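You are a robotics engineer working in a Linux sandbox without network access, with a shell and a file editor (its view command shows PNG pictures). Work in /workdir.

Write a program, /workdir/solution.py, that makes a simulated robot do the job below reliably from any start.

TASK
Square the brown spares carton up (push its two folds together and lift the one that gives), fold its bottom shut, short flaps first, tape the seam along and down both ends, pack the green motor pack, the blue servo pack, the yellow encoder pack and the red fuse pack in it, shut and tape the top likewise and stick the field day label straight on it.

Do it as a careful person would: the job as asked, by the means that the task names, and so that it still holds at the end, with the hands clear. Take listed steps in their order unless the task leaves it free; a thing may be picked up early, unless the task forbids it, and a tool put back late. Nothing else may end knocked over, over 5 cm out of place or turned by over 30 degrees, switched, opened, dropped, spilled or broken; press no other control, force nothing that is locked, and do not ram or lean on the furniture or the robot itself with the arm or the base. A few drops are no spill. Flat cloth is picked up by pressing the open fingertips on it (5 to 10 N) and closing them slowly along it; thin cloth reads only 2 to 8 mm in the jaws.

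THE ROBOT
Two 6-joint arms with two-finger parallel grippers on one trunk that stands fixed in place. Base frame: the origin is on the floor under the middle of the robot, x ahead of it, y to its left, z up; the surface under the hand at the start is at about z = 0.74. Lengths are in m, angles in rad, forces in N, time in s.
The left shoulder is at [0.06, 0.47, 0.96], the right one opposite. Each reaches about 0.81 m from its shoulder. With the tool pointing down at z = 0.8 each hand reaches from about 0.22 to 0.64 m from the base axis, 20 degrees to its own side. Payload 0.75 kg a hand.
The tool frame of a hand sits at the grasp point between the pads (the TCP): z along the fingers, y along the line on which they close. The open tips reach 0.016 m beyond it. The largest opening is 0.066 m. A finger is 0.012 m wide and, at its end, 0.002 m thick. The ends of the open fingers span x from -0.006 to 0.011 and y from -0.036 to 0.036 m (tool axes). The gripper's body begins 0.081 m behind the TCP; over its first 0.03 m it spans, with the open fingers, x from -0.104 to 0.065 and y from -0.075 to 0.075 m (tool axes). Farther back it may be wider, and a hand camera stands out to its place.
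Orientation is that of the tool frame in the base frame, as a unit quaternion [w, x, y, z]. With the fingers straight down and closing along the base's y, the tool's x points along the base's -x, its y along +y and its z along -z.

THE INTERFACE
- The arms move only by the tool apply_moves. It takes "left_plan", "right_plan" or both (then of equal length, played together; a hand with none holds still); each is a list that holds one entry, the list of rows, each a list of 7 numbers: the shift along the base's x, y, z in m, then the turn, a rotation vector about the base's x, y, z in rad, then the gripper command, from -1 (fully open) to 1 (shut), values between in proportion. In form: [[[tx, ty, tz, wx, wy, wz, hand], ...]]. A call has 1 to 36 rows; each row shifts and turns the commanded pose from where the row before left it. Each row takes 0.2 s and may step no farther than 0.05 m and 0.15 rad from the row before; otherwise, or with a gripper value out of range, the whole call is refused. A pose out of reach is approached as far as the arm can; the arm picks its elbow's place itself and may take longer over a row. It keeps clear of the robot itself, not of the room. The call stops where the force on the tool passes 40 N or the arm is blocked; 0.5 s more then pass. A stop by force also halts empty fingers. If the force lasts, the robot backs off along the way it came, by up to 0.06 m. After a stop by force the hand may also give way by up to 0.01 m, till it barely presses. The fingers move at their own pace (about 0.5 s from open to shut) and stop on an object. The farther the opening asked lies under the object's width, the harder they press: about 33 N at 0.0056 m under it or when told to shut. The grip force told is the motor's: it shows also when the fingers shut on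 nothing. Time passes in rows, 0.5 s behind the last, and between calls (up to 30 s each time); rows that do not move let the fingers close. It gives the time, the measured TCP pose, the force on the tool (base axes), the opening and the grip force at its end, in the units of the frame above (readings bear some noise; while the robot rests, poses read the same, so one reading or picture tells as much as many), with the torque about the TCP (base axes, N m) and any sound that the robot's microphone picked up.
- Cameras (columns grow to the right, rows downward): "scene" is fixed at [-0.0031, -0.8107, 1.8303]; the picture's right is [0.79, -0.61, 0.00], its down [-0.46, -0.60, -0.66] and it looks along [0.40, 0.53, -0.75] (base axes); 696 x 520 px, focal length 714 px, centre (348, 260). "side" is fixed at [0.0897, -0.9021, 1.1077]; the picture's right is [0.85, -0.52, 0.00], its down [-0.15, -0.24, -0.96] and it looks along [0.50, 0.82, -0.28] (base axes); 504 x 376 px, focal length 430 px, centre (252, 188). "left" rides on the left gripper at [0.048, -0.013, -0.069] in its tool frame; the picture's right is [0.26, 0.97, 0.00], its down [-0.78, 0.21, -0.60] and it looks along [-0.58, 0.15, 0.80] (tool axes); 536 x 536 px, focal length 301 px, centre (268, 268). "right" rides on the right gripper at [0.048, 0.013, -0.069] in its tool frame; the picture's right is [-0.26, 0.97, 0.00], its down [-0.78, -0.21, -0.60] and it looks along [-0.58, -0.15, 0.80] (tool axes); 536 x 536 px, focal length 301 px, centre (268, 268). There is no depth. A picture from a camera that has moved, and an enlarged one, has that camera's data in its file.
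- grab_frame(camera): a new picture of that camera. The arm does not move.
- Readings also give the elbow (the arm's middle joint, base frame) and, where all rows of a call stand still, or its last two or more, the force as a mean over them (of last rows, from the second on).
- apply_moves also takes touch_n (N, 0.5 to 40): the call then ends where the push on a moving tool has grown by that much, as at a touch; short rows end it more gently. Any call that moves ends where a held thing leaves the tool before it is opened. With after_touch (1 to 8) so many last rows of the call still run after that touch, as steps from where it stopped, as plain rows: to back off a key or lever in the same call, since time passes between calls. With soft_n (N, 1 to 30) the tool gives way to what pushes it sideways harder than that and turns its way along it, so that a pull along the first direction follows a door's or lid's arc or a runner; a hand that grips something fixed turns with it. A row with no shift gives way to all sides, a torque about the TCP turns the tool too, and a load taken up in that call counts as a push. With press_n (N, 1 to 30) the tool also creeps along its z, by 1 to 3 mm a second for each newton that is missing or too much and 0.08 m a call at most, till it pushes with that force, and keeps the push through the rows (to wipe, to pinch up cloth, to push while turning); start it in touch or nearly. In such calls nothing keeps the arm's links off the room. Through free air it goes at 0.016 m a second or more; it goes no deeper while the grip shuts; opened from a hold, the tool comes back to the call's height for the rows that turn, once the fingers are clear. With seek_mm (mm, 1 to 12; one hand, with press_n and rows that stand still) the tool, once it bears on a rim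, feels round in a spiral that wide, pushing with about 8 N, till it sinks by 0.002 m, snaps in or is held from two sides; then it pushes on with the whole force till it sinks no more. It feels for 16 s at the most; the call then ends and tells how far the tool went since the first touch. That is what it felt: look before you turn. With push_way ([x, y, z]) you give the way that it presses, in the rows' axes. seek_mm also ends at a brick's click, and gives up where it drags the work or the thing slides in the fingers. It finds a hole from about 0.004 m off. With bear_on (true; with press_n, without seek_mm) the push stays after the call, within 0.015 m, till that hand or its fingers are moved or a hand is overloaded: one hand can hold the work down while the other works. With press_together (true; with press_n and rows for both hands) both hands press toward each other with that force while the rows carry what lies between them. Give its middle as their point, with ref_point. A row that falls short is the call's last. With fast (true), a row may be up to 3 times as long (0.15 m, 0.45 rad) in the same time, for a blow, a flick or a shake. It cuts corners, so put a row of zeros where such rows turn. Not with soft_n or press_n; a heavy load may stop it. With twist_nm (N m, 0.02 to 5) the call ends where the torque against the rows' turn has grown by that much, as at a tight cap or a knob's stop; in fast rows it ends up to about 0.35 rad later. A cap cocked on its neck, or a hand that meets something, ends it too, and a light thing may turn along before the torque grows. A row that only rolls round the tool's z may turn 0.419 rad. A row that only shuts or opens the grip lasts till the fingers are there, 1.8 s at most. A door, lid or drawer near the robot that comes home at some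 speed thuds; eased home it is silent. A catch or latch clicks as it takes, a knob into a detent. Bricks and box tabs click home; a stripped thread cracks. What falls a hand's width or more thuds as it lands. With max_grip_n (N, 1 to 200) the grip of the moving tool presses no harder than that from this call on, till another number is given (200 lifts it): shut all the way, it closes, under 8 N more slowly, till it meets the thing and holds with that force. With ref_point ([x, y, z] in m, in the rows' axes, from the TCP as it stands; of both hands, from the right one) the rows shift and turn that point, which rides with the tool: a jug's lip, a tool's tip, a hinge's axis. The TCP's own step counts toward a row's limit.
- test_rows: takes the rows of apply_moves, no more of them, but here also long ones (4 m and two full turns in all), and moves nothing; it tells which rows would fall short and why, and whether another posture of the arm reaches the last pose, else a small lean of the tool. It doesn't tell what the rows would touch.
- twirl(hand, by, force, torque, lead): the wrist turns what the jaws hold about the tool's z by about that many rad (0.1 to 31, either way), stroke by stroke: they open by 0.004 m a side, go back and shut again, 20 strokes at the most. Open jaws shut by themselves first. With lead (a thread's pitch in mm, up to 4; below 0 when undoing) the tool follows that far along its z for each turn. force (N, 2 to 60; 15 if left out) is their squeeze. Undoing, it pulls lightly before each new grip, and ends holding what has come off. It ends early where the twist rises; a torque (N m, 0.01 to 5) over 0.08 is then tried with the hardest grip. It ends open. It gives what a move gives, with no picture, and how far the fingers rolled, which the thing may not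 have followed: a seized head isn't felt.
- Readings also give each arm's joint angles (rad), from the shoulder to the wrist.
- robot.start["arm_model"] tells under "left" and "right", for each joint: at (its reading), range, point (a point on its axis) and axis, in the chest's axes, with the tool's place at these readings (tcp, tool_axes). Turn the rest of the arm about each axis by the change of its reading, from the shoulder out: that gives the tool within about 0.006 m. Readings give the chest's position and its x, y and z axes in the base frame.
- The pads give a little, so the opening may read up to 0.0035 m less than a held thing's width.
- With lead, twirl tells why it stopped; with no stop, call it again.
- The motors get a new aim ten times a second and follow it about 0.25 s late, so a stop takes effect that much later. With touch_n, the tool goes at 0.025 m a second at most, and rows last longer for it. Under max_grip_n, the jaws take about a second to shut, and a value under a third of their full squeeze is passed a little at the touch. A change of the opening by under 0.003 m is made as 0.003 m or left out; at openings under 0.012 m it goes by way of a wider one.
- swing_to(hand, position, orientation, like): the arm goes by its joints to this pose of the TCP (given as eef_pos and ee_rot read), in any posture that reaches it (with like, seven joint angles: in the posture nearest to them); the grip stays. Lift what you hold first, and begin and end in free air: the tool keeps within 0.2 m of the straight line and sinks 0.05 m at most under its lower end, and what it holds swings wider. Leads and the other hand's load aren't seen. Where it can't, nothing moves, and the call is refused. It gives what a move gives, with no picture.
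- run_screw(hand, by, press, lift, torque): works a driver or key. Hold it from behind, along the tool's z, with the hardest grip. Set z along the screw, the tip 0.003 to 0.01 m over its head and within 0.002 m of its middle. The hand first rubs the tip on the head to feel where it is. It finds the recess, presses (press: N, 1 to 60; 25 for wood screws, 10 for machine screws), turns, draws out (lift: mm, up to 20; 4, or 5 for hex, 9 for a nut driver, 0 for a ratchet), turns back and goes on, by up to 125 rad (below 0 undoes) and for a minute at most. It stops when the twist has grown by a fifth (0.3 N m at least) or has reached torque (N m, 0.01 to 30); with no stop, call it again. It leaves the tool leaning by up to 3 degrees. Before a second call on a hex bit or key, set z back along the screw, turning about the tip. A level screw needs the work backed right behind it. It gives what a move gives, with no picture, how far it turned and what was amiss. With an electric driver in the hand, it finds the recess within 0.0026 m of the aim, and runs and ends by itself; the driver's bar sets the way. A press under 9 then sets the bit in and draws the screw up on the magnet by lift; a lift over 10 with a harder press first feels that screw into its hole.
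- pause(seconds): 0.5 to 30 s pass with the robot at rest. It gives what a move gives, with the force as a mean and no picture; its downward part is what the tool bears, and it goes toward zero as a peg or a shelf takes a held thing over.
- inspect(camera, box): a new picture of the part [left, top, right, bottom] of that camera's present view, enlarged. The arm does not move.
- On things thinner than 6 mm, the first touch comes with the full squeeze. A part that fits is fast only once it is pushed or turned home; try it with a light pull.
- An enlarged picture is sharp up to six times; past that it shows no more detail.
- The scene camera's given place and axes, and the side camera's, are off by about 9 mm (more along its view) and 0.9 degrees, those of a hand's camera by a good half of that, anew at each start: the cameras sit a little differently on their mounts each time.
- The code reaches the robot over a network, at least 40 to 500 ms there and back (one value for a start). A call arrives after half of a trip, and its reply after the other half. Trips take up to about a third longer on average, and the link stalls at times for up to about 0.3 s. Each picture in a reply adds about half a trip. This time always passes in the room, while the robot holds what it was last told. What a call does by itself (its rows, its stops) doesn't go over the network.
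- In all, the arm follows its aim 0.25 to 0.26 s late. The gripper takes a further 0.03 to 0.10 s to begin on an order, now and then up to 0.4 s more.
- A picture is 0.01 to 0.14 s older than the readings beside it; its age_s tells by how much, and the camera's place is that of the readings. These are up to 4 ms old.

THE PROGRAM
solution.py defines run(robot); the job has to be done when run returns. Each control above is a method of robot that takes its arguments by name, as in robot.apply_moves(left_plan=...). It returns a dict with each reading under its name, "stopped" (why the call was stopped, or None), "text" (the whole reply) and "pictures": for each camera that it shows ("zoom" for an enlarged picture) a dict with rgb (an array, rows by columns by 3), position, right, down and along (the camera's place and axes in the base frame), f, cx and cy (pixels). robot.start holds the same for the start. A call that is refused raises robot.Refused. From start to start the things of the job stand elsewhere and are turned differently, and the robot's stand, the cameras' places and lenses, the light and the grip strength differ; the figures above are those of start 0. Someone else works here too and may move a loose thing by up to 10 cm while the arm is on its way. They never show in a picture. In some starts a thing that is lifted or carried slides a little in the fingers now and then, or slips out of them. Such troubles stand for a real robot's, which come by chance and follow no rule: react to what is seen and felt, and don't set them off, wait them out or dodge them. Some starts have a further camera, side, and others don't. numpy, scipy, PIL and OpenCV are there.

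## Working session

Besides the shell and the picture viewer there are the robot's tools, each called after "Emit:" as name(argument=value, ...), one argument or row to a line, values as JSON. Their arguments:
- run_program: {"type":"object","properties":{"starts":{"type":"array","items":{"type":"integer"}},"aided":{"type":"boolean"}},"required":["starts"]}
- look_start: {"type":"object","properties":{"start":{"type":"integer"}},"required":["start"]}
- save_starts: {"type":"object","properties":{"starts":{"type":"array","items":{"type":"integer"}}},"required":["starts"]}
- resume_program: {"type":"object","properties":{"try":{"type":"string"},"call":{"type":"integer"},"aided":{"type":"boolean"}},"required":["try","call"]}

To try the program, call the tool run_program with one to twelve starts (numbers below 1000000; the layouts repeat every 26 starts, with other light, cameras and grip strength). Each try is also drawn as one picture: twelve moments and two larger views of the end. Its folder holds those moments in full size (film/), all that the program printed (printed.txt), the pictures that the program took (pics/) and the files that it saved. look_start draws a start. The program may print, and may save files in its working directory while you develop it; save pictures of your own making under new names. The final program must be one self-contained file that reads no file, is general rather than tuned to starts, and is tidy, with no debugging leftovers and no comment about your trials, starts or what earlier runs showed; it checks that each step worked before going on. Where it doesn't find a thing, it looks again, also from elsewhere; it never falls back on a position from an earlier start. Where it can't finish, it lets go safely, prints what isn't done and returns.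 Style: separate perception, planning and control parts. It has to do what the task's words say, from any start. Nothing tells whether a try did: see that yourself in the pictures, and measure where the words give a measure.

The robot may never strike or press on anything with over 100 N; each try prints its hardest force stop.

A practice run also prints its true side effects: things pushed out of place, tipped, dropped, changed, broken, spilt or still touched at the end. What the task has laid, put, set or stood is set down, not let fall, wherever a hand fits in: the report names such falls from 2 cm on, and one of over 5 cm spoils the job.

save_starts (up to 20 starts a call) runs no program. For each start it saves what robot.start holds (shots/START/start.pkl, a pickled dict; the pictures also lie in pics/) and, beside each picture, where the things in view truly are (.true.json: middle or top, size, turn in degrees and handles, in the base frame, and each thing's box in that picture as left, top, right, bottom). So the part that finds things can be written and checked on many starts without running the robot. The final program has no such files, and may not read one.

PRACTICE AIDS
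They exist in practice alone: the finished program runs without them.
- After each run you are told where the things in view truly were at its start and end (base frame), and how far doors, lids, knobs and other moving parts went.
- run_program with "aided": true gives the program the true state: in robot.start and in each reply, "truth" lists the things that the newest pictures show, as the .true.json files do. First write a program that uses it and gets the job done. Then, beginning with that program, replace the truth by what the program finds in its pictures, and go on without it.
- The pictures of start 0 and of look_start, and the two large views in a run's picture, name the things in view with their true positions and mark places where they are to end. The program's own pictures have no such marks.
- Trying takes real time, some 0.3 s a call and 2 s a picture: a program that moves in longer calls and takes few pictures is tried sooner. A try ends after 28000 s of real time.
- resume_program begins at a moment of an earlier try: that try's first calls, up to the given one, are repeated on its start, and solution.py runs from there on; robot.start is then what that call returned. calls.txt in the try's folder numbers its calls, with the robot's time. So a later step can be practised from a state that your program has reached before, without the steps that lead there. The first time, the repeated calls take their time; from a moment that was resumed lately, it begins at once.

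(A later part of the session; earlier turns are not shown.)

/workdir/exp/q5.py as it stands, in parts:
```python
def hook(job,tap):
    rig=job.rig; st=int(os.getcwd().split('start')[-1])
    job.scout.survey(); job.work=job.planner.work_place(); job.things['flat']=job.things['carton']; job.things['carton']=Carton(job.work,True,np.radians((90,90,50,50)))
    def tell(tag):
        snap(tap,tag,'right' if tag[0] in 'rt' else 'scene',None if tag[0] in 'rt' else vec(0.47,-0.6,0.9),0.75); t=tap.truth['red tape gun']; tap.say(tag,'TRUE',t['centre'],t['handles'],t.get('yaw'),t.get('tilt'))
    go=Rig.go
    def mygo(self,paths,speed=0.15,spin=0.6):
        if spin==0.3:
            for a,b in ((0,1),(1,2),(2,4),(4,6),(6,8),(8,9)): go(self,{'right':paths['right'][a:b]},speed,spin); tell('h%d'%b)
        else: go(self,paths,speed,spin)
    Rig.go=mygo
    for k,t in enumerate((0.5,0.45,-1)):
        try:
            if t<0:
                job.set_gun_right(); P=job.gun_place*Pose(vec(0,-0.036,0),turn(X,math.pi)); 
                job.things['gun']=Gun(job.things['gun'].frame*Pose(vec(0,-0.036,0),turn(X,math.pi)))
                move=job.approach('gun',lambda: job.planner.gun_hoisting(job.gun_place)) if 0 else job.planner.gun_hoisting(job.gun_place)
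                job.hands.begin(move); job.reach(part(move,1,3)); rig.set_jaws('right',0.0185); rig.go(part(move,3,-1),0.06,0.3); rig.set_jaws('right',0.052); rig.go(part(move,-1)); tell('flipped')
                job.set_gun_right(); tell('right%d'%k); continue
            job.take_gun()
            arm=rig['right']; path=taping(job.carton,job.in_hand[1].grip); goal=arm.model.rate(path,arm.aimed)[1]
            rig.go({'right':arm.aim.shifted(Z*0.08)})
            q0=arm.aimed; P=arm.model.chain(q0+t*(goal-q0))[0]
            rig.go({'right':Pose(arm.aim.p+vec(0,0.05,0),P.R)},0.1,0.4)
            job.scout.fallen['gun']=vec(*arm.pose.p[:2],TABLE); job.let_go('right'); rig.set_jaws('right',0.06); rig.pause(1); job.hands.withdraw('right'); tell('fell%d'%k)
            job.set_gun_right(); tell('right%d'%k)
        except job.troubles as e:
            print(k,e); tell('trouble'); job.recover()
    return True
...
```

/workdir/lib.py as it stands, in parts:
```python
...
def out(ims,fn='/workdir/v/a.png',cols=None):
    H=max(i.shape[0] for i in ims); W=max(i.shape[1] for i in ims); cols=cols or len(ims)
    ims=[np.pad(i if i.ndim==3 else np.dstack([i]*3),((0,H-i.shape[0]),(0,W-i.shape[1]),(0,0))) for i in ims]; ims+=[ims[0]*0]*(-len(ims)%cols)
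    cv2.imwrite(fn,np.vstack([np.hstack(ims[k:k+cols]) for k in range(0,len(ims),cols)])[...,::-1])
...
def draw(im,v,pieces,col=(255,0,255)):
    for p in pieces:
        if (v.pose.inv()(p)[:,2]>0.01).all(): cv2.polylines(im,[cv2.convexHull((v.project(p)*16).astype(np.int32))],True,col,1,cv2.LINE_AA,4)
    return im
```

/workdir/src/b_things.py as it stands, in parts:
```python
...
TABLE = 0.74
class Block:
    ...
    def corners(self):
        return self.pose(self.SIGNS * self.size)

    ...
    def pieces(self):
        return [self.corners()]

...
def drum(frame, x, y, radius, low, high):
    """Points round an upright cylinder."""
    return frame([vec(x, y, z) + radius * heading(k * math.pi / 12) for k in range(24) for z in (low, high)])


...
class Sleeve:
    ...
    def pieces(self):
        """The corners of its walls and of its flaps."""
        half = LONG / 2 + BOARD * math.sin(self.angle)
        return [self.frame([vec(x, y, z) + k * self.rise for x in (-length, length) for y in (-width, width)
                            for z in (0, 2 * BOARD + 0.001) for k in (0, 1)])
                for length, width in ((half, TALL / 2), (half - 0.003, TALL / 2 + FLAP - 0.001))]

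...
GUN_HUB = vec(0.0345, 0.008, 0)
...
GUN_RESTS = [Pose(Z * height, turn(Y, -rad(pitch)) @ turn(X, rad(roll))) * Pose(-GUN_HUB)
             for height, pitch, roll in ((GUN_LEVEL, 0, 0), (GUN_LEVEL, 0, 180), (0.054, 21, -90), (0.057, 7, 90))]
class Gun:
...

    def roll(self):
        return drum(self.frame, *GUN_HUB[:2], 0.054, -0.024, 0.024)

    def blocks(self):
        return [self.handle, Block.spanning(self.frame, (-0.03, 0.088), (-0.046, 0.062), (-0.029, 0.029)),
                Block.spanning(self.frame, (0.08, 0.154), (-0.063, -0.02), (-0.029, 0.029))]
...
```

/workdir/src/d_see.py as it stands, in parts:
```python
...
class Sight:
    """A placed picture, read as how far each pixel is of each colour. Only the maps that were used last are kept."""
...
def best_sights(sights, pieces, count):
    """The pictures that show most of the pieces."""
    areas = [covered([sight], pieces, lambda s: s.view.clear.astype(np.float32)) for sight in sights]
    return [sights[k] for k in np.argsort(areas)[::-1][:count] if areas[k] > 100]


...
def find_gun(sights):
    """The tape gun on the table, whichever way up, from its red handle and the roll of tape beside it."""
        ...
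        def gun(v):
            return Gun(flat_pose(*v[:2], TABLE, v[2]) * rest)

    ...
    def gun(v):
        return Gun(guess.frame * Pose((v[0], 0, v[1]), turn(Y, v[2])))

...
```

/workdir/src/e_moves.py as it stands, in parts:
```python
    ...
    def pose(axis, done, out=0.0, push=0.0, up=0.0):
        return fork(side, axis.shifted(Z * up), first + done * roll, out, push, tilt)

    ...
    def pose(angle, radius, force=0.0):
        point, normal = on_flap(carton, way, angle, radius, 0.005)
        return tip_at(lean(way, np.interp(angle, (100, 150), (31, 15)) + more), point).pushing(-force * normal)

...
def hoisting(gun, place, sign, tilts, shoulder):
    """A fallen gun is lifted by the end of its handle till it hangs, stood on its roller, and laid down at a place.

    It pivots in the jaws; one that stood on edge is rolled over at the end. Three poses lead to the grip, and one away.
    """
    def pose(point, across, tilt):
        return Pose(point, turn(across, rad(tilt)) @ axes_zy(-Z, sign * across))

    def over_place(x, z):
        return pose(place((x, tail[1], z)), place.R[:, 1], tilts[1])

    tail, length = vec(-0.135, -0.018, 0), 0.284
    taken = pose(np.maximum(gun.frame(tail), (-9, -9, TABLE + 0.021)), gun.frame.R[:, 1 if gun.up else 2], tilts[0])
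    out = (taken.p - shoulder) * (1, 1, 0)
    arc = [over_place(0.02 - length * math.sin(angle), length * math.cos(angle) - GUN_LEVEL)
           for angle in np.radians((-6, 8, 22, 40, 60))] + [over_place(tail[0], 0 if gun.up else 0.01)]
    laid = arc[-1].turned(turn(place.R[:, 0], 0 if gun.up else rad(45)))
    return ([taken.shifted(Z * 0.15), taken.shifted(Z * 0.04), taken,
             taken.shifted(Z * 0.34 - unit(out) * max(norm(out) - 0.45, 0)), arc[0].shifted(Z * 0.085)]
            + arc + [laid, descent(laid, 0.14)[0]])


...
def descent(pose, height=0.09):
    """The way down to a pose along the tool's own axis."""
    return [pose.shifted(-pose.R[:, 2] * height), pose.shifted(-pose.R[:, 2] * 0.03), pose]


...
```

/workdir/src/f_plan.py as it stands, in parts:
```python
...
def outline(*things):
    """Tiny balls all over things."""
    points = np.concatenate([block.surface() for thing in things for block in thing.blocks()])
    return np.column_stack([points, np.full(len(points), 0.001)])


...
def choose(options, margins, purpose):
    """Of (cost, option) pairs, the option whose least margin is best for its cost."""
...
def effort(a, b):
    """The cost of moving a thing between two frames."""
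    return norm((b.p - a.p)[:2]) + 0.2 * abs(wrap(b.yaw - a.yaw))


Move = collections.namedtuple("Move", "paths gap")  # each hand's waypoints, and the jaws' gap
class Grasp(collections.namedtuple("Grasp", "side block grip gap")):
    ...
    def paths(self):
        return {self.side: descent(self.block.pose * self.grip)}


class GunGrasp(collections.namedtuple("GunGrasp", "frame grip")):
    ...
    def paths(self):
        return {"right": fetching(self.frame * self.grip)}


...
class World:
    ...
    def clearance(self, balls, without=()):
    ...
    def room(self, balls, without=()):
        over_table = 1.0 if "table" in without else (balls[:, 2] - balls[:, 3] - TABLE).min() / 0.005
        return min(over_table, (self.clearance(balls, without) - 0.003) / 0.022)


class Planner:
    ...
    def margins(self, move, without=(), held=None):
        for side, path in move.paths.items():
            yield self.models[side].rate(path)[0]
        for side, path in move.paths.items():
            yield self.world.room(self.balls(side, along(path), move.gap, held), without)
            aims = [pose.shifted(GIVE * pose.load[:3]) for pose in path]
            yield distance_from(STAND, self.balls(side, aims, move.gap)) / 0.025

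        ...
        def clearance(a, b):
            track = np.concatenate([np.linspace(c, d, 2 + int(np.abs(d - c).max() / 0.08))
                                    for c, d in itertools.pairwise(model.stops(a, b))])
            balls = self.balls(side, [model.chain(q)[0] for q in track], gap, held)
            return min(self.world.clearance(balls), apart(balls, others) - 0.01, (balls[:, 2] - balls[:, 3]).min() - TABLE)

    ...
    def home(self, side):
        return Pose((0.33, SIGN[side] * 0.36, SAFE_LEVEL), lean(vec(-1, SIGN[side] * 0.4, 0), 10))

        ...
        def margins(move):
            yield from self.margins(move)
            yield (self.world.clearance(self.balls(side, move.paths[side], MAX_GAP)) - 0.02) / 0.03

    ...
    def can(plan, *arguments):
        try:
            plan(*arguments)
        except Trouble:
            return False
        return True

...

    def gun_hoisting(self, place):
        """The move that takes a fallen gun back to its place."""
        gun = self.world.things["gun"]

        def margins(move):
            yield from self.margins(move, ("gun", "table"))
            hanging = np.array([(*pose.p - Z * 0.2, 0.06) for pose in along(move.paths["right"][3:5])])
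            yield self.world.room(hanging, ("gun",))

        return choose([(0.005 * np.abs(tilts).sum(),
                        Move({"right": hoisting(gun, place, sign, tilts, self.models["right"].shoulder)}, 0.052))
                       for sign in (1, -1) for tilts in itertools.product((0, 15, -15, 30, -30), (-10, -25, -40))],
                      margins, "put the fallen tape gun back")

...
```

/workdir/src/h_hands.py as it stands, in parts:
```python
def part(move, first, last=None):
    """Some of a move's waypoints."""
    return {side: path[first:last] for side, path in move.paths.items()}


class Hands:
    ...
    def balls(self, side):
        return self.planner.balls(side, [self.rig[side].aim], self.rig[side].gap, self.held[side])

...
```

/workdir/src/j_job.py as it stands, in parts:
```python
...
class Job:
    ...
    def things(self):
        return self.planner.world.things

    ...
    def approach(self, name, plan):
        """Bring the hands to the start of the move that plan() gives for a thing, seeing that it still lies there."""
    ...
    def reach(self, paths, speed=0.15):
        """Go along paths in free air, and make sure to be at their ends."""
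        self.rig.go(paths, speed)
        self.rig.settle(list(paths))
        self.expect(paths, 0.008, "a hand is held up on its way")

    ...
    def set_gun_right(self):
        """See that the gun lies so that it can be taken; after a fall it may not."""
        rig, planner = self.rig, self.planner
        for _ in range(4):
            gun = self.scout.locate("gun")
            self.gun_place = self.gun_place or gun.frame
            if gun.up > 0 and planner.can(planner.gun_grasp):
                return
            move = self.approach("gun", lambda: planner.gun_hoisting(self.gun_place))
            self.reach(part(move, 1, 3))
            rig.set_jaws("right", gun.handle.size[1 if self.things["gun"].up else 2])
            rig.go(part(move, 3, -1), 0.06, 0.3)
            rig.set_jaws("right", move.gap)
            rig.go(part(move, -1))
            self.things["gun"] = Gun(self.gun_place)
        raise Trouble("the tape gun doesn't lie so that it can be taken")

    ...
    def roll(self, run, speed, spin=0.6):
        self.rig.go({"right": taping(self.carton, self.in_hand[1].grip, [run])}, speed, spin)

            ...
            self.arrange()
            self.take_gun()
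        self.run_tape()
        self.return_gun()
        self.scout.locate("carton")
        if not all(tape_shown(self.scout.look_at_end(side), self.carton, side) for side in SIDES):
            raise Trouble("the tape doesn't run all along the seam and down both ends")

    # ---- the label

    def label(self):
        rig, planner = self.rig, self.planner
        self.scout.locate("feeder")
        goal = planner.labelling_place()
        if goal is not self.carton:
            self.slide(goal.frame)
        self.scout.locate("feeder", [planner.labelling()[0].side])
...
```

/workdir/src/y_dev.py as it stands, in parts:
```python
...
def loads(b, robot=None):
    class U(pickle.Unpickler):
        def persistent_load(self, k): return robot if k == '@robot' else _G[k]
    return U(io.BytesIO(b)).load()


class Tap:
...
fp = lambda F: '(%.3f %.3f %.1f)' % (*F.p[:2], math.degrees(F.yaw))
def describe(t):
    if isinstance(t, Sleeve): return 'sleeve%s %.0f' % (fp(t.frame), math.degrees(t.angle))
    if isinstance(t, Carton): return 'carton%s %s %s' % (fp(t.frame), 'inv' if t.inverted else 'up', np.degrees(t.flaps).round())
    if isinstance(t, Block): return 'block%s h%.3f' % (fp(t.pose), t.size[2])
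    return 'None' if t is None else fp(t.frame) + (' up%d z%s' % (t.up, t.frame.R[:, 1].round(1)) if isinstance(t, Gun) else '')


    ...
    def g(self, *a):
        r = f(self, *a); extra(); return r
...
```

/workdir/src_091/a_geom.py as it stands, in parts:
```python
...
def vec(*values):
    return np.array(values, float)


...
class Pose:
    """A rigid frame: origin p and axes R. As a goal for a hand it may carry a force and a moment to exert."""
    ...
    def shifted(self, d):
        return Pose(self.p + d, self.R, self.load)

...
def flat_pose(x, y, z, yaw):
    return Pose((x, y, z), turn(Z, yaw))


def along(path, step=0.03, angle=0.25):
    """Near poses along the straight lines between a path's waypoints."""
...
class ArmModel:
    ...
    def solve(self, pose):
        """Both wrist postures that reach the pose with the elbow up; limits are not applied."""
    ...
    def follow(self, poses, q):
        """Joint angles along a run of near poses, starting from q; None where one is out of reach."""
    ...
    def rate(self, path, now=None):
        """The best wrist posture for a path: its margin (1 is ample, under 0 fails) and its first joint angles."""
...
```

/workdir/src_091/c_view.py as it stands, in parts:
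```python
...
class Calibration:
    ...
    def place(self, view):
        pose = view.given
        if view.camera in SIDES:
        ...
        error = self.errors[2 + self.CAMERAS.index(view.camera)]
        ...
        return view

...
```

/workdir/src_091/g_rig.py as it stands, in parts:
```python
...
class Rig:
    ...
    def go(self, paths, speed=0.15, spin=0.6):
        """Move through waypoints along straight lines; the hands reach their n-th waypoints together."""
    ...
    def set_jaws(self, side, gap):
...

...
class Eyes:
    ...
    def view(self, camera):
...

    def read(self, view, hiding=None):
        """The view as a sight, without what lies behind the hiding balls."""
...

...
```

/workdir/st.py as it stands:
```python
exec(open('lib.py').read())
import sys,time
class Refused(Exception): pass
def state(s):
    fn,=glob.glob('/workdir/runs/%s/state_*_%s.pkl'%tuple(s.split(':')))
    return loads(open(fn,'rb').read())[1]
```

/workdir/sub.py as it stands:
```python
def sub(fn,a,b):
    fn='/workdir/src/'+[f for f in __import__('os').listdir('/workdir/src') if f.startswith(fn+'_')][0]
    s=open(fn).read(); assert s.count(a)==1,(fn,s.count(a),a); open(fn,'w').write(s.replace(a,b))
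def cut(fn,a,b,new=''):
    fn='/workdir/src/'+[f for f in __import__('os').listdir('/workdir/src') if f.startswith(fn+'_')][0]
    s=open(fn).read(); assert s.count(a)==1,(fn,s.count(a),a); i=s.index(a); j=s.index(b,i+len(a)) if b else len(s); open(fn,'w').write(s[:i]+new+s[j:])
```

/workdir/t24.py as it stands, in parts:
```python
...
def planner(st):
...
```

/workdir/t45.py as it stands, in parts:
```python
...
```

```bash
cd /workdir; python3 t45.py 2>&1 | head -50
```

```text
runs/093_start8/f_103_find_gun.pkl 17
[[ 0.38  -0.366 -0.524]]
right 0.0 0.12122613926849285 0.0901770428207703
right 0.08288416862487794 0.11171753707082394 0.06883771911526937
right 0.8255119701423267 0.12907213082342792 0.026747799536379745
scene 0.7064743041992188 0.3304004682085658 0.13520114529850194
1 (0, -10) -1.0 [ 4.   3.1  2.7  1.4 -1.   0.3  2.8  4.4  4.6  3.1  1.9  2.7  3.5] -1.2
1 (0, -25) -0.1 [ 4.   3.1  2.7  1.4  0.6  2.3  4.5  3.9  3.   1.5 -0.1  3.   4.2] -0.8
1 (0, -40) -0.1 [4.  3.1 2.7 1.4 2.7 3.  2.5 2.1 1.3 0.2 1.5 2.9 3.3] 0.9
1 (20, -10) -1.0 [ 3.   2.3  1.9 -0.3 -1.   0.3  2.8  4.4  4.6  3.1  1.9  2.7  3.5] -1.2
1 (20, -25) -0.3 [ 3.   2.3  1.9 -0.3  0.6  2.3  4.5  3.9  3.   1.5 -0.1  3.   4.2] -0.8
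1 (20, -40) -0.3 [ 3.   2.3  1.9 -0.3  2.7  3.   2.5  2.1  1.3  0.2  1.5  2.9  3.3] 0.9
1 (-20, -10) -1.0 [ 4.2  2.8  2.4  3.  -1.   0.3  2.8  4.4  4.6  3.1  1.9  2.7  3.5] -1.2
1 (-20, -25) -0.1 [ 4.2  2.8  2.4  3.   0.6  2.3  4.5  3.9  3.   1.5 -0.1  3.   4.2] -0.8
1 (-20, -40) -0.1 [4.2 2.8 2.4 3.  2.7 3.  2.5 2.1 1.3 0.2 1.5 2.9 3.3] 0.9
1 (35, -10) -1.0 [ 1.7  1.6  1.2 -1.  -1.   0.3  2.8  4.4  4.6  3.1  1.9  2.7  3.5] -1.2
1 (35, -25) -1.0 [ 1.7  1.6  1.2 -1.   0.6  2.3  4.5  3.9  3.   1.5 -0.1  3.   4.2] -0.8
1 (35, -40) -1.0 [ 1.7  1.6  1.2 -1.   2.7  3.   2.5  2.1  1.3  0.2  1.5  2.9  3.3] 0.9
1 (-35, -10) -1.0 [ 3.8  2.8  2.5  3.9 -1.   0.3  2.8  4.4  4.6  3.1  1.9  2.7  3.5] -1.2
1 (-35, -25) -0.1 [ 3.8  2.8  2.5  3.9  0.6  2.3  4.5  3.9  3.   1.5 -0.1  3.   4.2] -0.8
1 (-35, -40) -0.1 [3.8 2.8 2.5 3.9 2.7 3.  2.5 2.1 1.3 0.2 1.5 2.9 3.3] 0.9
-1 (0, -10) -1.0 [ 3.5  3.1  2.7  1.4 -1.  -0.6 -0.5 -0.4 -0.3 -0.1 -0.2  2.7  3.5] -0.9
-1 (0, -25) -0.5 [ 3.5  3.1  2.7  1.4 -0.5 -0.5 -0.4 -0.2  0.1  0.8 -0.1  3.   4.2] 0.6
-1 (0, -40) -0.4 [ 3.5  3.1  2.7  1.4 -0.4 -0.2 -0.1  0.3  1.1  0.2  0.3  2.9  3.3] 0.4
-1 (20, -10) -1.0 [ 2.8  2.3  1.9 -0.3 -1.  -0.6 -0.5 -0.4 -0.3 -0.1 -0.2  2.7  3.5] -0.9
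-1 (20, -25) -0.5 [ 2.8  2.3  1.9 -0.3 -0.5 -0.5 -0.4 -0.2  0.1  0.8 -0.1  3.   4.2] 0.6
-1 (20, -40) -0.4 [ 2.8  2.3  1.9 -0.3 -0.4 -0.2 -0.1  0.3  1.1  0.2  0.3  2.9  3.3] 0.4
-1 (-20, -10) -1.0 [ 4.2  2.8  2.4  3.  -1.  -0.6 -0.5 -0.4 -0.3 -0.1 -0.2  2.7  3.5] -0.9
-1 (-20, -25) -0.5 [ 4.2  2.8  2.4  3.  -0.5 -0.5 -0.4 -0.2  0.1  0.8 -0.1  3.   4.2] 0.6
-1 (-20, -40) -0.4 [ 4.2  2.8  2.4  3.  -0.4 -0.2 -0.1  0.3  1.1  0.2  0.3  2.9  3.3] 0.4
-1 (35, -10) -1.0 [ 1.7  1.6  1.2 -1.  -1.  -0.6 -0.5 -0.4 -0.3 -0.1 -0.2  2.7  3.5] -0.9
-1 (35, -25) -1.0 [ 1.7  1.6  1.2 -1.  -0.5 -0.5 -0.4 -0.2  0.1  0.8 -0.1  3.   4.2] 0.6
-1 (35, -40) -1.0 [ 1.7  1.6  1.2 -1.  -0.4 -0.2 -0.1  0.3  1.1  0.2  0.3  2.9  3.3] 0.4
-1 (-35, -10) -1.0 [ 3.8  2.8  2.5  3.9 -1.  -0.6 -0.5 -0.4 -0.3 -0.1 -0.2  2.7  3.5] -0.9
-1 (-35, -25) -0.5 [ 3.8  2.8  2.5  3.9 -0.5 -0.5 -0.4 -0.2  0.1  0.8 -0.1  3.   4.2] 0.3
-1 (-35, -40) -0.4 [ 3.8  2.8  2.5  3.9 -0.4 -0.2 -0.1  0.3  1.1  0.2  0.3  2.9  3.3] 0.3
```

View /workdir/v/a.png

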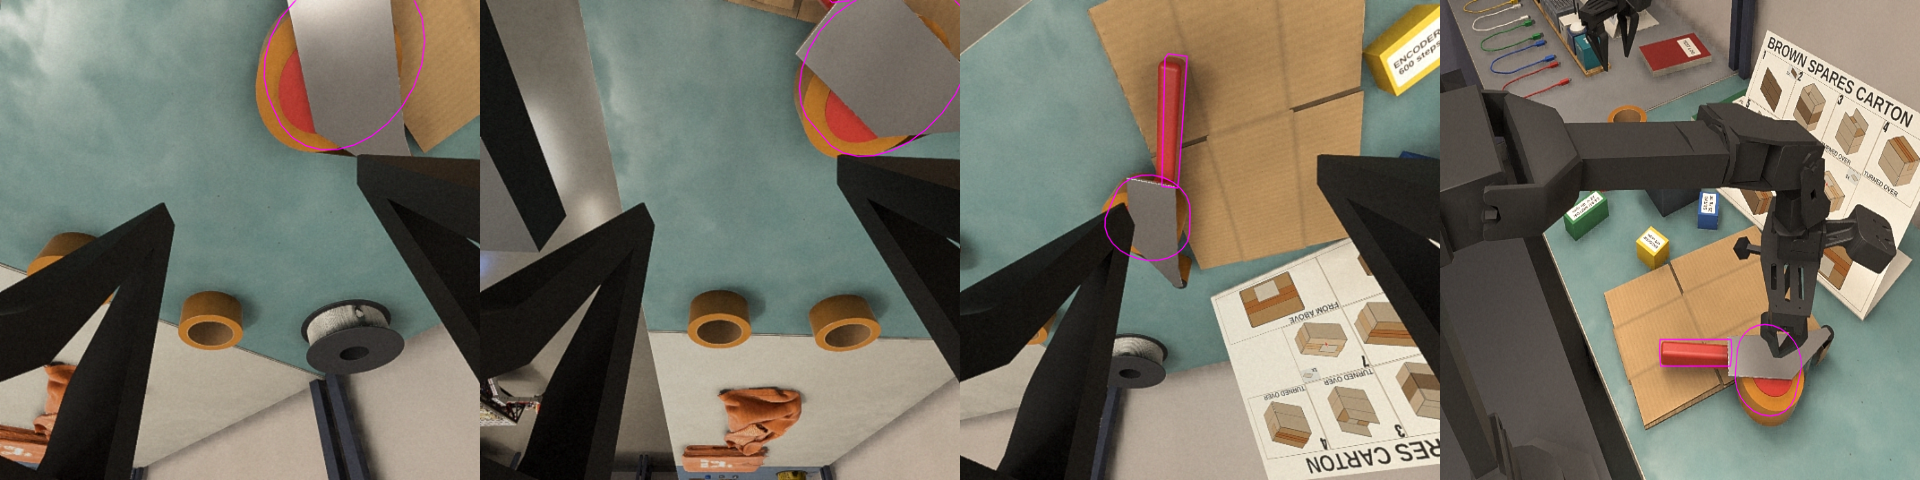

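```bash
cd /workdir; cat > /tmp/ed.py <<'EOF'
from sub import *
sub('b', '''    def roll(self):
        return drum(self.frame, *GUN_HUB[:2], 0.054, -0.024, 0.024)
''', '''    def roll(self):
        """The roll of tape; upside down, the part that the side plate leaves in view."""
        points = drum(Pose(), *GUN_HUB[:2], 0.054, -0.024, 0.024)
        return self.frame(points[(points[:, 1] > 0.02) | (self.up >= 0)])
''')
sub('e', '''    def over_place(x, z):
        return pose(place((x, tail[1], z)), place.R[:, 1], tilts[1])
''', '''    def over_place(x, z):
        return pose(place((x, tail[1], z)), place.R[:, 1], np.interp(z, (0.05, 0.25), tilts[1:]))
''')
sub('f', '''for sign in (1, -1) for tilts in itertools.product((0, 15, -15, 30, -30), (-10, -25, -40))],''',
 '''for sign in (1, -1)
                       for tilts in itertools.product((0, 15, -15, 30, -30), (5, -10, -25), (-10, -25, -40))],''')
EOF
PYTHONPATH=. python3 /tmp/ed.py
cat > t46.py <<'EOF'
exec(open('st.py').read())
ims=[]
for f in sorted(glob.glob('runs/093_start8/f_*gun.pkl')):
    V,a,r=loads(open(f,'rb').read()); S=[Sight(v,g) for v,g in V]; g=find_gun(S); print(f,len(S),describe(g))
    if g and g.up<0 and len(ims)<8:
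        for s in best_sights(S,g.pieces(),4): ims.append(cv2.resize(draw(s.view.rgb.copy(),s.view,[g.handle.corners(),g.roll()]),(400,400)))
if ims: out(ims,cols=4)
J=loads(open(sorted(glob.glob('runs/093_start2/state_*'))[-1],'rb').read())[1]; pl=J.planner; gun=J.things['gun']; M=pl.models['right']
t=time.time(); m=pl.gun_hoisting(J.gun_place); print(time.time()-t,list(pl.margins(m,('gun','table'))))
EOF
python3 t46.py
```

```text
runs/093_start8/f_052_find_gun.pkl 2 (0.431 -0.632 15.0) up1 z[-0.3  1.   0. ]
runs/093_start8/f_074_find_gun.pkl 2 None
runs/093_start8/f_076_find_gun.pkl 3 None
runs/093_start8/f_078_find_gun.pkl 4 None
runs/093_start8/f_103_find_gun.pkl 17 (0.448 -0.429 -32.3) up-1 z[-0.5 -0.8  0. ]
runs/093_start8/f_112_find_gun.pkl 2 None
runs/093_start8/f_114_find_gun.pkl 3 None
runs/093_start8/f_116_find_gun.pkl 4 None
runs/093_start8/f_141_find_gun.pkl 17 (0.448 -0.430 -32.3) up-1 z[-0.5 -0.8  0. ]
runs/093_start8/f_150_find_gun.pkl 2 None
runs/093_start8/f_152_find_gun.pkl 3 None
runs/093_start8/f_154_find_gun.pkl 4 None
runs/093_start8/f_179_find_gun.pkl 17 (0.448 -0.430 -33.4) up-1 z[-0.6 -0.8  0. ]Traceback (most recent call last):
  File "/workdir/t46.py", line 9, in <module>
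    t=time.time(); m=pl.gun_hoisting(J.gun_place); print(time.time()-t,list(pl.margins(m,('gun','table'))))
                     ~~~~~~~~~~~~~~~^^^^^^^^^^^^^
  File "<string>", line 458, in gun_hoisting
  File "<string>", line 52, in choose
Trouble: there is no room or no reach to put the fallen tape gun back
```

```bash
cd /workdir; cat > t47.py <<'EOF'
exec(open('st.py').read())
J=loads(open(sorted(glob.glob('runs/093_start2/state_*'))[-1],'rb').read())[1]; pl=J.planner; gun=J.things['gun']; M=pl.models['right']
print(describe(gun),fp(J.gun_place))
for sign in (1,):
  for tilts in itertools.product((0,-20),(5,-10,-25,-50),(-25,-40)):
    p=hoisting(gun,J.gun_place,sign,tilts,M.shoulder)
    q=M.solve(p[0])
    tr=[M.follow(along(p,0.05),qq) for qq in q]
    print(sign,tilts,'%.1f'%M.rate(p)[0],np.array([M.rate([q])[0] for q in p]).round(1),np.array([pl.world.room(pl.balls('right',[q],0.052),('gun','table')) for q in p]).round(1))
    print('    ',[None if t is None else (np.abs(t[:,4]).min().round(2),round(M.room(t),2)) for t in tr], np.array([M.solve(x)[0][4] for x in p]).round(2))
EOF
python3 t47.py
```

```text
(0.600 -0.474 39.2) up0 z[ 0.3  0.2 -0.9] (0.572 -0.551 -7.0)
1 (0, 5, -25) 0.6 [4.  3.1 2.7 1.4 0.6 2.3 4.5 4.2 4.  3.7 3.4 2.3 2.4] [ 1.   1.   1.   1.   1.   1.   1.   1.   1.   1.   1.  -0.4 -1.9]
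     [(np.float64(0.81), 0.34), (np.float64(0.81), -0.81)] [1.21 0.92 0.82 1.83 1.47 1.14 1.   0.94 0.91 0.84 0.85 1.27 1.65]
1 (0, 5, -40) 1.4 [4.  3.1 2.7 1.4 2.7 3.  2.5 2.5 2.9 3.2 3.4 2.3 2.4] [ 1.   1.   1.   1.   1.   1.   1.   1.   1.   1.   1.  -0.4 -1.9]
     [(np.float64(0.6), 0.34), (np.float64(0.6), -0.81)] [1.21 0.92 0.82 1.83 0.98 0.7  0.61 0.6  0.68 0.75 0.85 1.27 1.65]
1 (0, -10, -25) 0.6 [4.  3.1 2.7 1.4 0.6 2.3 4.5 4.1 3.5 2.7 1.9 2.7 3.5] [ 1.   1.   1.   1.   1.   1.   1.   1.   1.   1.   1.  -0.1 -1.2]
     [(np.float64(0.48), 0.34), (np.float64(0.48), -1.06)] [1.21 0.92 0.82 1.83 1.47 1.14 1.   0.91 0.8  0.63 0.48 1.06 1.39]
1 (0, -10, -40) 1.4 [4.  3.1 2.7 1.4 2.7 3.  2.5 2.4 2.4 2.1 1.9 2.7 3.5] [ 1.   1.   1.   1.   1.   1.   1.   1.   1.   1.   1.  -0.1 -1.2]
     [(np.float64(0.45), 0.34), (np.float64(0.45), -1.06)] [1.21 0.92 0.82 1.83 0.98 0.7  0.61 0.57 0.57 0.53 0.48 1.06 1.39]
1 (0, -25, -25) -0.1 [ 4.   3.1  2.7  1.4  0.6  2.3  4.5  3.9  3.   1.5 -0.1  3.   4.2] [ 1.   1.   1.   1.   1.   1.   1.   1.   1.   1.   1.   0.6 -0.8]
     [(np.float64(0.09), 0.34), (np.float64(0.09), -1.42)] [1.21 0.92 0.82 1.83 1.47 1.14 1.   0.88 0.7  0.41 0.09 0.92 1.19]
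1 (0, -25, -40) -0.1 [ 4.   3.1  2.7  1.4  2.7  3.   2.5  2.2  1.8  1.  -0.1  3.   4.2] [ 1.   1.   1.   1.   1.   1.   1.   1.   1.   1.   1.   0.6 -0.8]
     [(np.float64(0.09), 0.34), (np.float64(0.09), -1.42)] [1.21 0.92 0.82 1.83 0.98 0.7  0.61 0.54 0.46 0.3  0.09 0.92 1.19]
1 (0, -50, -25) -0.5 [4.  3.1 2.7 1.4 0.6 2.3 4.5 3.7 2.1 0.3 2.6 2.7 2.5] [1. 1. 1. 1. 1. 1. 1. 1. 1. 1. 1. 1. 1.]
     [(np.float64(0.16), -0.05), (np.float64(0.16), -3.08)] [1.21 0.92 0.82 1.83 1.47 1.14 1.   0.84 0.53 0.16 0.71 1.04 1.11]
1 (0, -50, -40) -0.5 [4.  3.1 2.7 1.4 2.7 3.  2.5 2.  0.9 0.8 2.6 2.7 2.5] [1. 1. 1. 1. 1. 1. 1. 1. 1. 1. 1. 1. 1.]
     [(np.float64(0.15), -0.05), (np.float64(0.15), -3.08)] [1.21 0.92 0.82 1.83 0.98 0.7  0.61 0.49 0.28 0.26 0.71 1.04 1.11]
1 (-20, 5, -25) 0.6 [4.2 2.8 2.4 3.  0.6 2.3 4.5 4.2 4.  3.7 3.4 2.3 2.4] [ 1.   1.   1.   1.   1.   1.   1.   1.   1.   1.   1.  -0.4 -1.9]
     [(np.float64(0.58), 0.5), (np.float64(0.58), -0.1)] [0.95 0.67 0.58 1.53 1.47 1.14 1.   0.94 0.91 0.84 0.85 1.27 1.65]
1 (-20, 5, -40) 2.3 [4.2 2.8 2.4 3.  2.7 3.  2.5 2.5 2.9 3.2 3.4 2.3 2.4] [ 1.   1.   1.   1.   1.   1.   1.   1.   1.   1.   1.  -0.4 -1.9]
     [(np.float64(0.58), 0.5), (np.float64(0.58), -0.1)] [0.95 0.67 0.58 1.53 0.98 0.7  0.61 0.6  0.68 0.75 0.85 1.27 1.65]
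1 (-20, -10, -25) 0.6 [4.2 2.8 2.4 3.  0.6 2.3 4.5 4.1 3.5 2.7 1.9 2.7 3.5] [ 1.   1.   1.   1.   1.   1.   1.   1.   1.   1.   1.  -0.1 -1.2]
     [(np.float64(0.48), 0.59), (np.float64(0.48), -0.06)] [0.95 0.67 0.58 1.53 1.47 1.14 1.   0.91 0.8  0.63 0.48 1.06 1.39]
1 (-20, -10, -40) 1.8 [4.2 2.8 2.4 3.  2.7 3.  2.5 2.4 2.4 2.1 1.9 2.7 3.5] [ 1.   1.   1.   1.   1.   1.   1.   1.   1.   1.   1.  -0.1 -1.2]
     [(np.float64(0.45), 0.59), (np.float64(0.45), -0.05)] [0.95 0.67 0.58 1.53 0.98 0.7  0.61 0.57 0.57 0.53 0.48 1.06 1.39]
1 (-20, -25, -25) -0.1 [ 4.2  2.8  2.4  3.   0.6  2.3  4.5  3.9  3.   1.5 -0.1  3.   4.2] [ 1.   1.   1.   1.   1.   1.   1.   1.   1.   1.   1.   0.6 -0.8]
     [(np.float64(0.09), 0.56), (np.float64(0.09), -0.06)] [0.95 0.67 0.58 1.53 1.47 1.14 1.   0.88 0.7  0.41 0.09 0.92 1.19]
1 (-20, -25, -40) -0.1 [ 4.2  2.8  2.4  3.   2.7  3.   2.5  2.2  1.8  1.  -0.1  3.   4.2] [ 1.   1.   1.   1.   1.   1.   1.   1.   1.   1.   1.   0.6 -0.8]
     [(np.float64(0.09), 0.51), (np.float64(0.09), -0.03)] [0.95 0.67 0.58 1.53 0.98 0.7  0.61 0.54 0.46 0.3  0.09 0.92 1.19]
1 (-20, -50, -25) -0.5 [4.2 2.8 2.4 3.  0.6 2.3 4.5 3.7 2.1 0.3 2.6 2.7 2.5] [1. 1. 1. 1. 1. 1. 1. 1. 1. 1. 1. 1. 1.]
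     [(np.float64(0.16), -0.05), (np.float64(0.16), -0.06)] [0.95 0.67 0.58 1.53 1.47 1.14 1.   0.84 0.53 0.16 0.71 1.04 1.11]
1 (-20, -50, -40) -0.4 [4.2 2.8 2.4 3.  2.7 3.  2.5 2.  0.9 0.8 2.6 2.7 2.5] [1. 1. 1. 1. 1. 1. 1. 1. 1. 1. 1. 1. 1.]
     [(np.float64(0.15), -0.05), (np.float64(0.15), -0.03)] [0.95 0.67 0.58 1.53 0.98 0.7  0.61 0.49 0.28 0.26 0.71 1.04 1.11]
```

View /workdir/v/a.png

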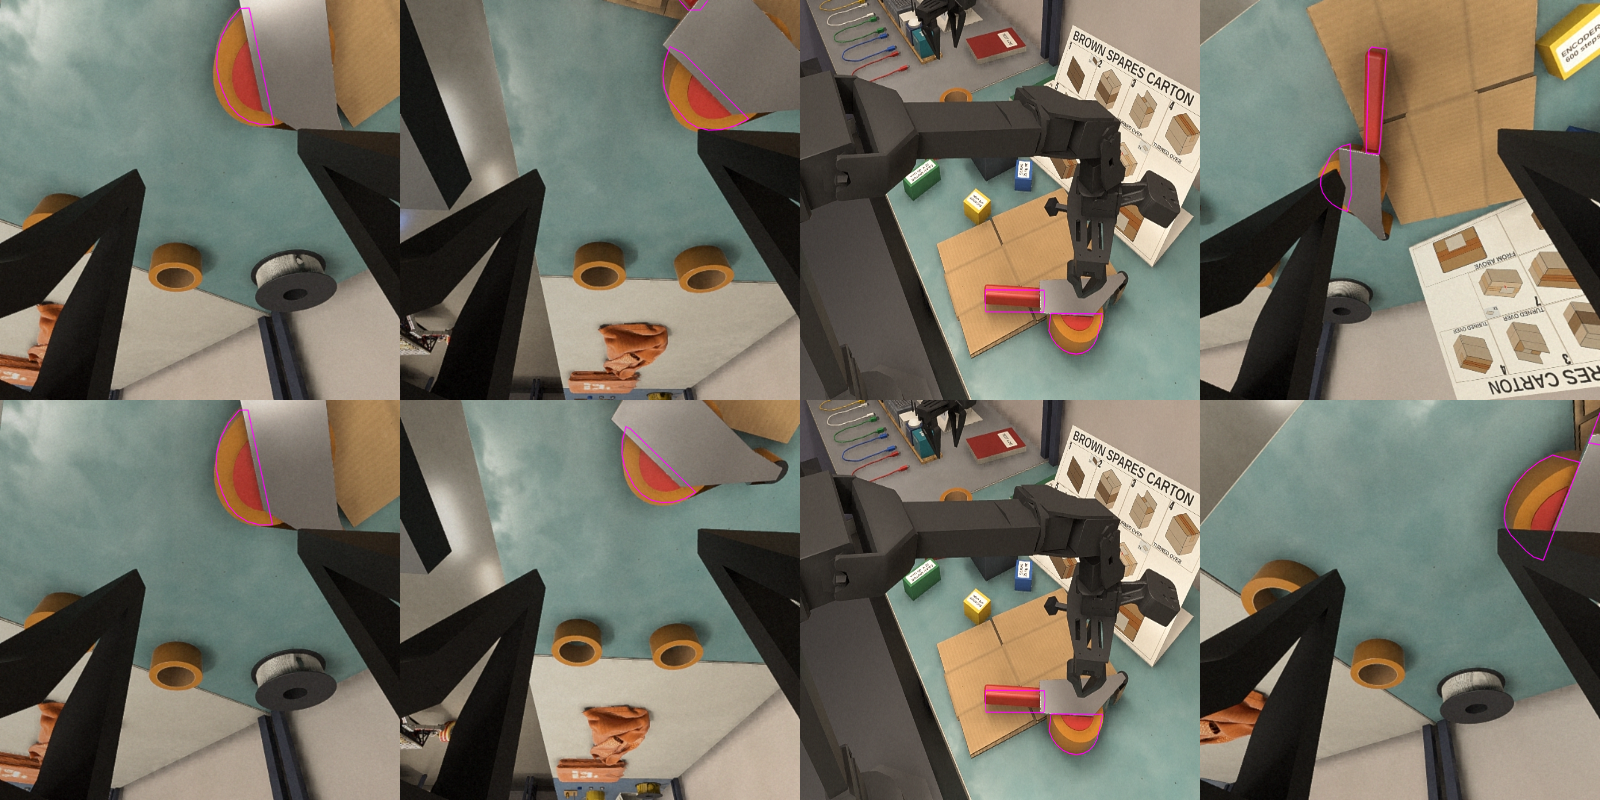

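```bash
cd /workdir; cat > /tmp/ed.py <<'EOF'
from sub import *
sub('e', '''            + arc + [laid, descent(laid, 0.14)[0]])''', '''            + arc + [laid, drawn, drawn.shifted(Z * 0.1)])''')
sub('e', '''    return ([taken.shifted(Z * 0.15)''', '''    drawn = descent(laid, 0.035)[0]
    return ([taken.shifted(Z * 0.15)''')
sub('e', 'Three poses lead to the grip, and one away.', 'Three poses lead to the grip, and two away.')
cut('f', '    def gun_hoisting', '    # ---- the label', '''    def gun_hoisting(self, home):
        """The move that takes a fallen gun back to where it was, or near there; and that place."""
        gun = self.world.things["gun"]

        def margins(option):
            move, place = option
            yield self.world.room(outline(Gun(place)), ("gun", "table")) + 0.5
            yield from self.margins(move, ("gun", "table"))
            hanging = np.array([(*pose.p - Z * 0.2, 0.06) for pose in along(move.paths["right"][3:5])])
            yield self.world.room(hanging, ("gun",))

        styles = list(itertools.product((1, -1), itertools.product((0, 20, -20), (5, -20), (-15, -40))))
        return choose([(0.005 * np.abs(tilts).sum() + 4 * effort(home, place),
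                        (Move({"right": hoisting(gun, place, sign, tilts, self.models["right"].shoulder)}, 0.052), place))
                       for place in (home.shifted(vec(x, y, 0)) for x in (0, -0.05) for y in (0, 0.04, -0.04, 0.08))
                       for sign, tilts in styles], margins, "put the fallen tape gun back")

''')
sub('j', '''            move = self.approach("gun", lambda: planner.gun_hoisting(self.gun_place))
            self.reach(part(move, 1, 3))
            rig.set_jaws("right", gun.handle.size[1 if self.things["gun"].up else 2])
            rig.go(part(move, 3, -1), 0.06, 0.3)
            rig.set_jaws("right", move.gap)
            rig.go(part(move, -1))
            self.things["gun"] = Gun(self.gun_place)
''', '''            move = self.approach("gun", lambda: planner.gun_hoisting(self.gun_place)[0])
            self.reach(part(move, 1, 3))
            rig.set_jaws("right", gun.handle.size[1 if self.things["gun"].up else 2])
            rig.go(part(move, 3, -2), 0.06, 0.3)
            rig.set_jaws("right", move.gap)
            rig.go(part(move, -2), 0.08)
            self.things["gun"] = Gun(planner.gun_hoisting(self.gun_place)[1])
''')
EOF
PYTHONPATH=. python3 /tmp/ed.py
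cat > t46.py <<'EOF'
exec(open('st.py').read())
J=loads(open(sorted(glob.glob('runs/093_start2/state_*'))[-1],'rb').read())[1]; pl=J.planner; gun=J.things['gun']; M=pl.models['right']
t=time.time(); m,P=pl.gun_hoisting(J.gun_place); print(time.time()-t,list(pl.margins(m,('gun','table'))),fp(P))
# feasibility over layouts and random falls
rng=np.random.default_rng(0)
for run in sorted(glob.glob('runs/085_start*')):
    fs=sorted(glob.glob(run+'/state_05_*'))
    if not fs: continue
    J=loads(open(fs[0],'rb').read())[1]; pl=J.planner; home=J.things['gun'].frame; res=[]
    for k in range(8):
        for _ in range(100):
            g=Gun(flat_pose(*(home.p[:2]+rng.uniform((-0.15,-0.05),(0.05,0.2))),TABLE,rng.uniform(-3.14,3.14))*GUN_RESTS[k%4])
            if pl.world.clearance(outline(g),('gun',))>0.0: break
        J.things['gun']=g; t=time.time()
        res.append('%d:%s%.0f'%(k%4,'ok' if pl.can(pl.gun_hoisting,home) else 'NO',time.time()-t))
    print(run,fp(home),res)
EOF
python3 t46.py
sed -i 's/move=job.approach.*$/move=job.planner.gun_hoisting(job.gun_place)[0]/; s/part(move,3,-1)/part(move,3,-2)/; s/part(move,-1)/part(move,-2)/' exp/q5.py; grep -n "move" exp/q5.py
```

```text
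0.15449237823486328 [1.0999908217403709, 1.0, 4.288359454276904] (0.522 -0.511 -7.0)
runs/085_start0 (0.550 -0.585 1.8) ['0:ok0', '1:ok0', '2:ok0', '3:NO0', '0:NO0', '1:NO1', '2:ok1', '3:ok1']
runs/085_start1 (0.603 -0.551 10.6) ['0:NO0', '1:ok0', '2:NO0', '3:ok1', '0:NO0', '1:NO1', '2:ok1', '3:ok1']
runs/085_start2 (0.574 -0.548 -5.9) ['0:NO1', '1:ok1', '2:NO0', '3:ok0', '0:NO1', '1:ok0', '2:ok1', '3:ok0']
runs/085_start3 (0.486 -0.711 5.3) ['0:NO1', '1:ok1', '2:ok1', '3:NO1', '0:NO1', '1:ok0', '2:ok0', '3:ok0']
runs/085_start4 (0.589 -0.692 6.0) ['0:ok0', '1:NO0', '2:ok1', '3:ok1', '0:NO0', '1:ok0', '2:ok0', '3:ok1']
runs/085_start5 (0.549 -0.634 22.6) ['0:ok0', '1:ok0', '2:ok0', '3:ok0', '0:ok0', '1:ok0', '2:ok0', '3:NO1']
runs/085_start6 (0.524 -0.618 5.1) ['0:ok0', '1:NO2', '2:NO0', '3:ok2', '0:ok0', '1:NO1', '2:ok1', '3:ok1']
runs/085_start7 (0.615 -0.552 0.7) ['0:ok0', '1:ok1', '2:NO0', '3:NO0', '0:ok0', '1:ok0', '2:NO0', '3:ok1']
runs/085_start9 (0.503 -0.659 11.6) ['0:ok1', '1:ok0', '2:ok1', '3:ok0', '0:ok0', '1:ok1', '2:ok1', '3:NO1']
17:                move=job.planner.gun_hoisting(job.gun_place)[0]
18:                job.hands.begin(move); job.reach(part(move,1,3)); rig.set_jaws('right',0.0185); rig.go(part(move,3,-2),0.06,0.3); rig.set_jaws('right',0.052); rig.go(part(move,-2)); tell('flipped')
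```

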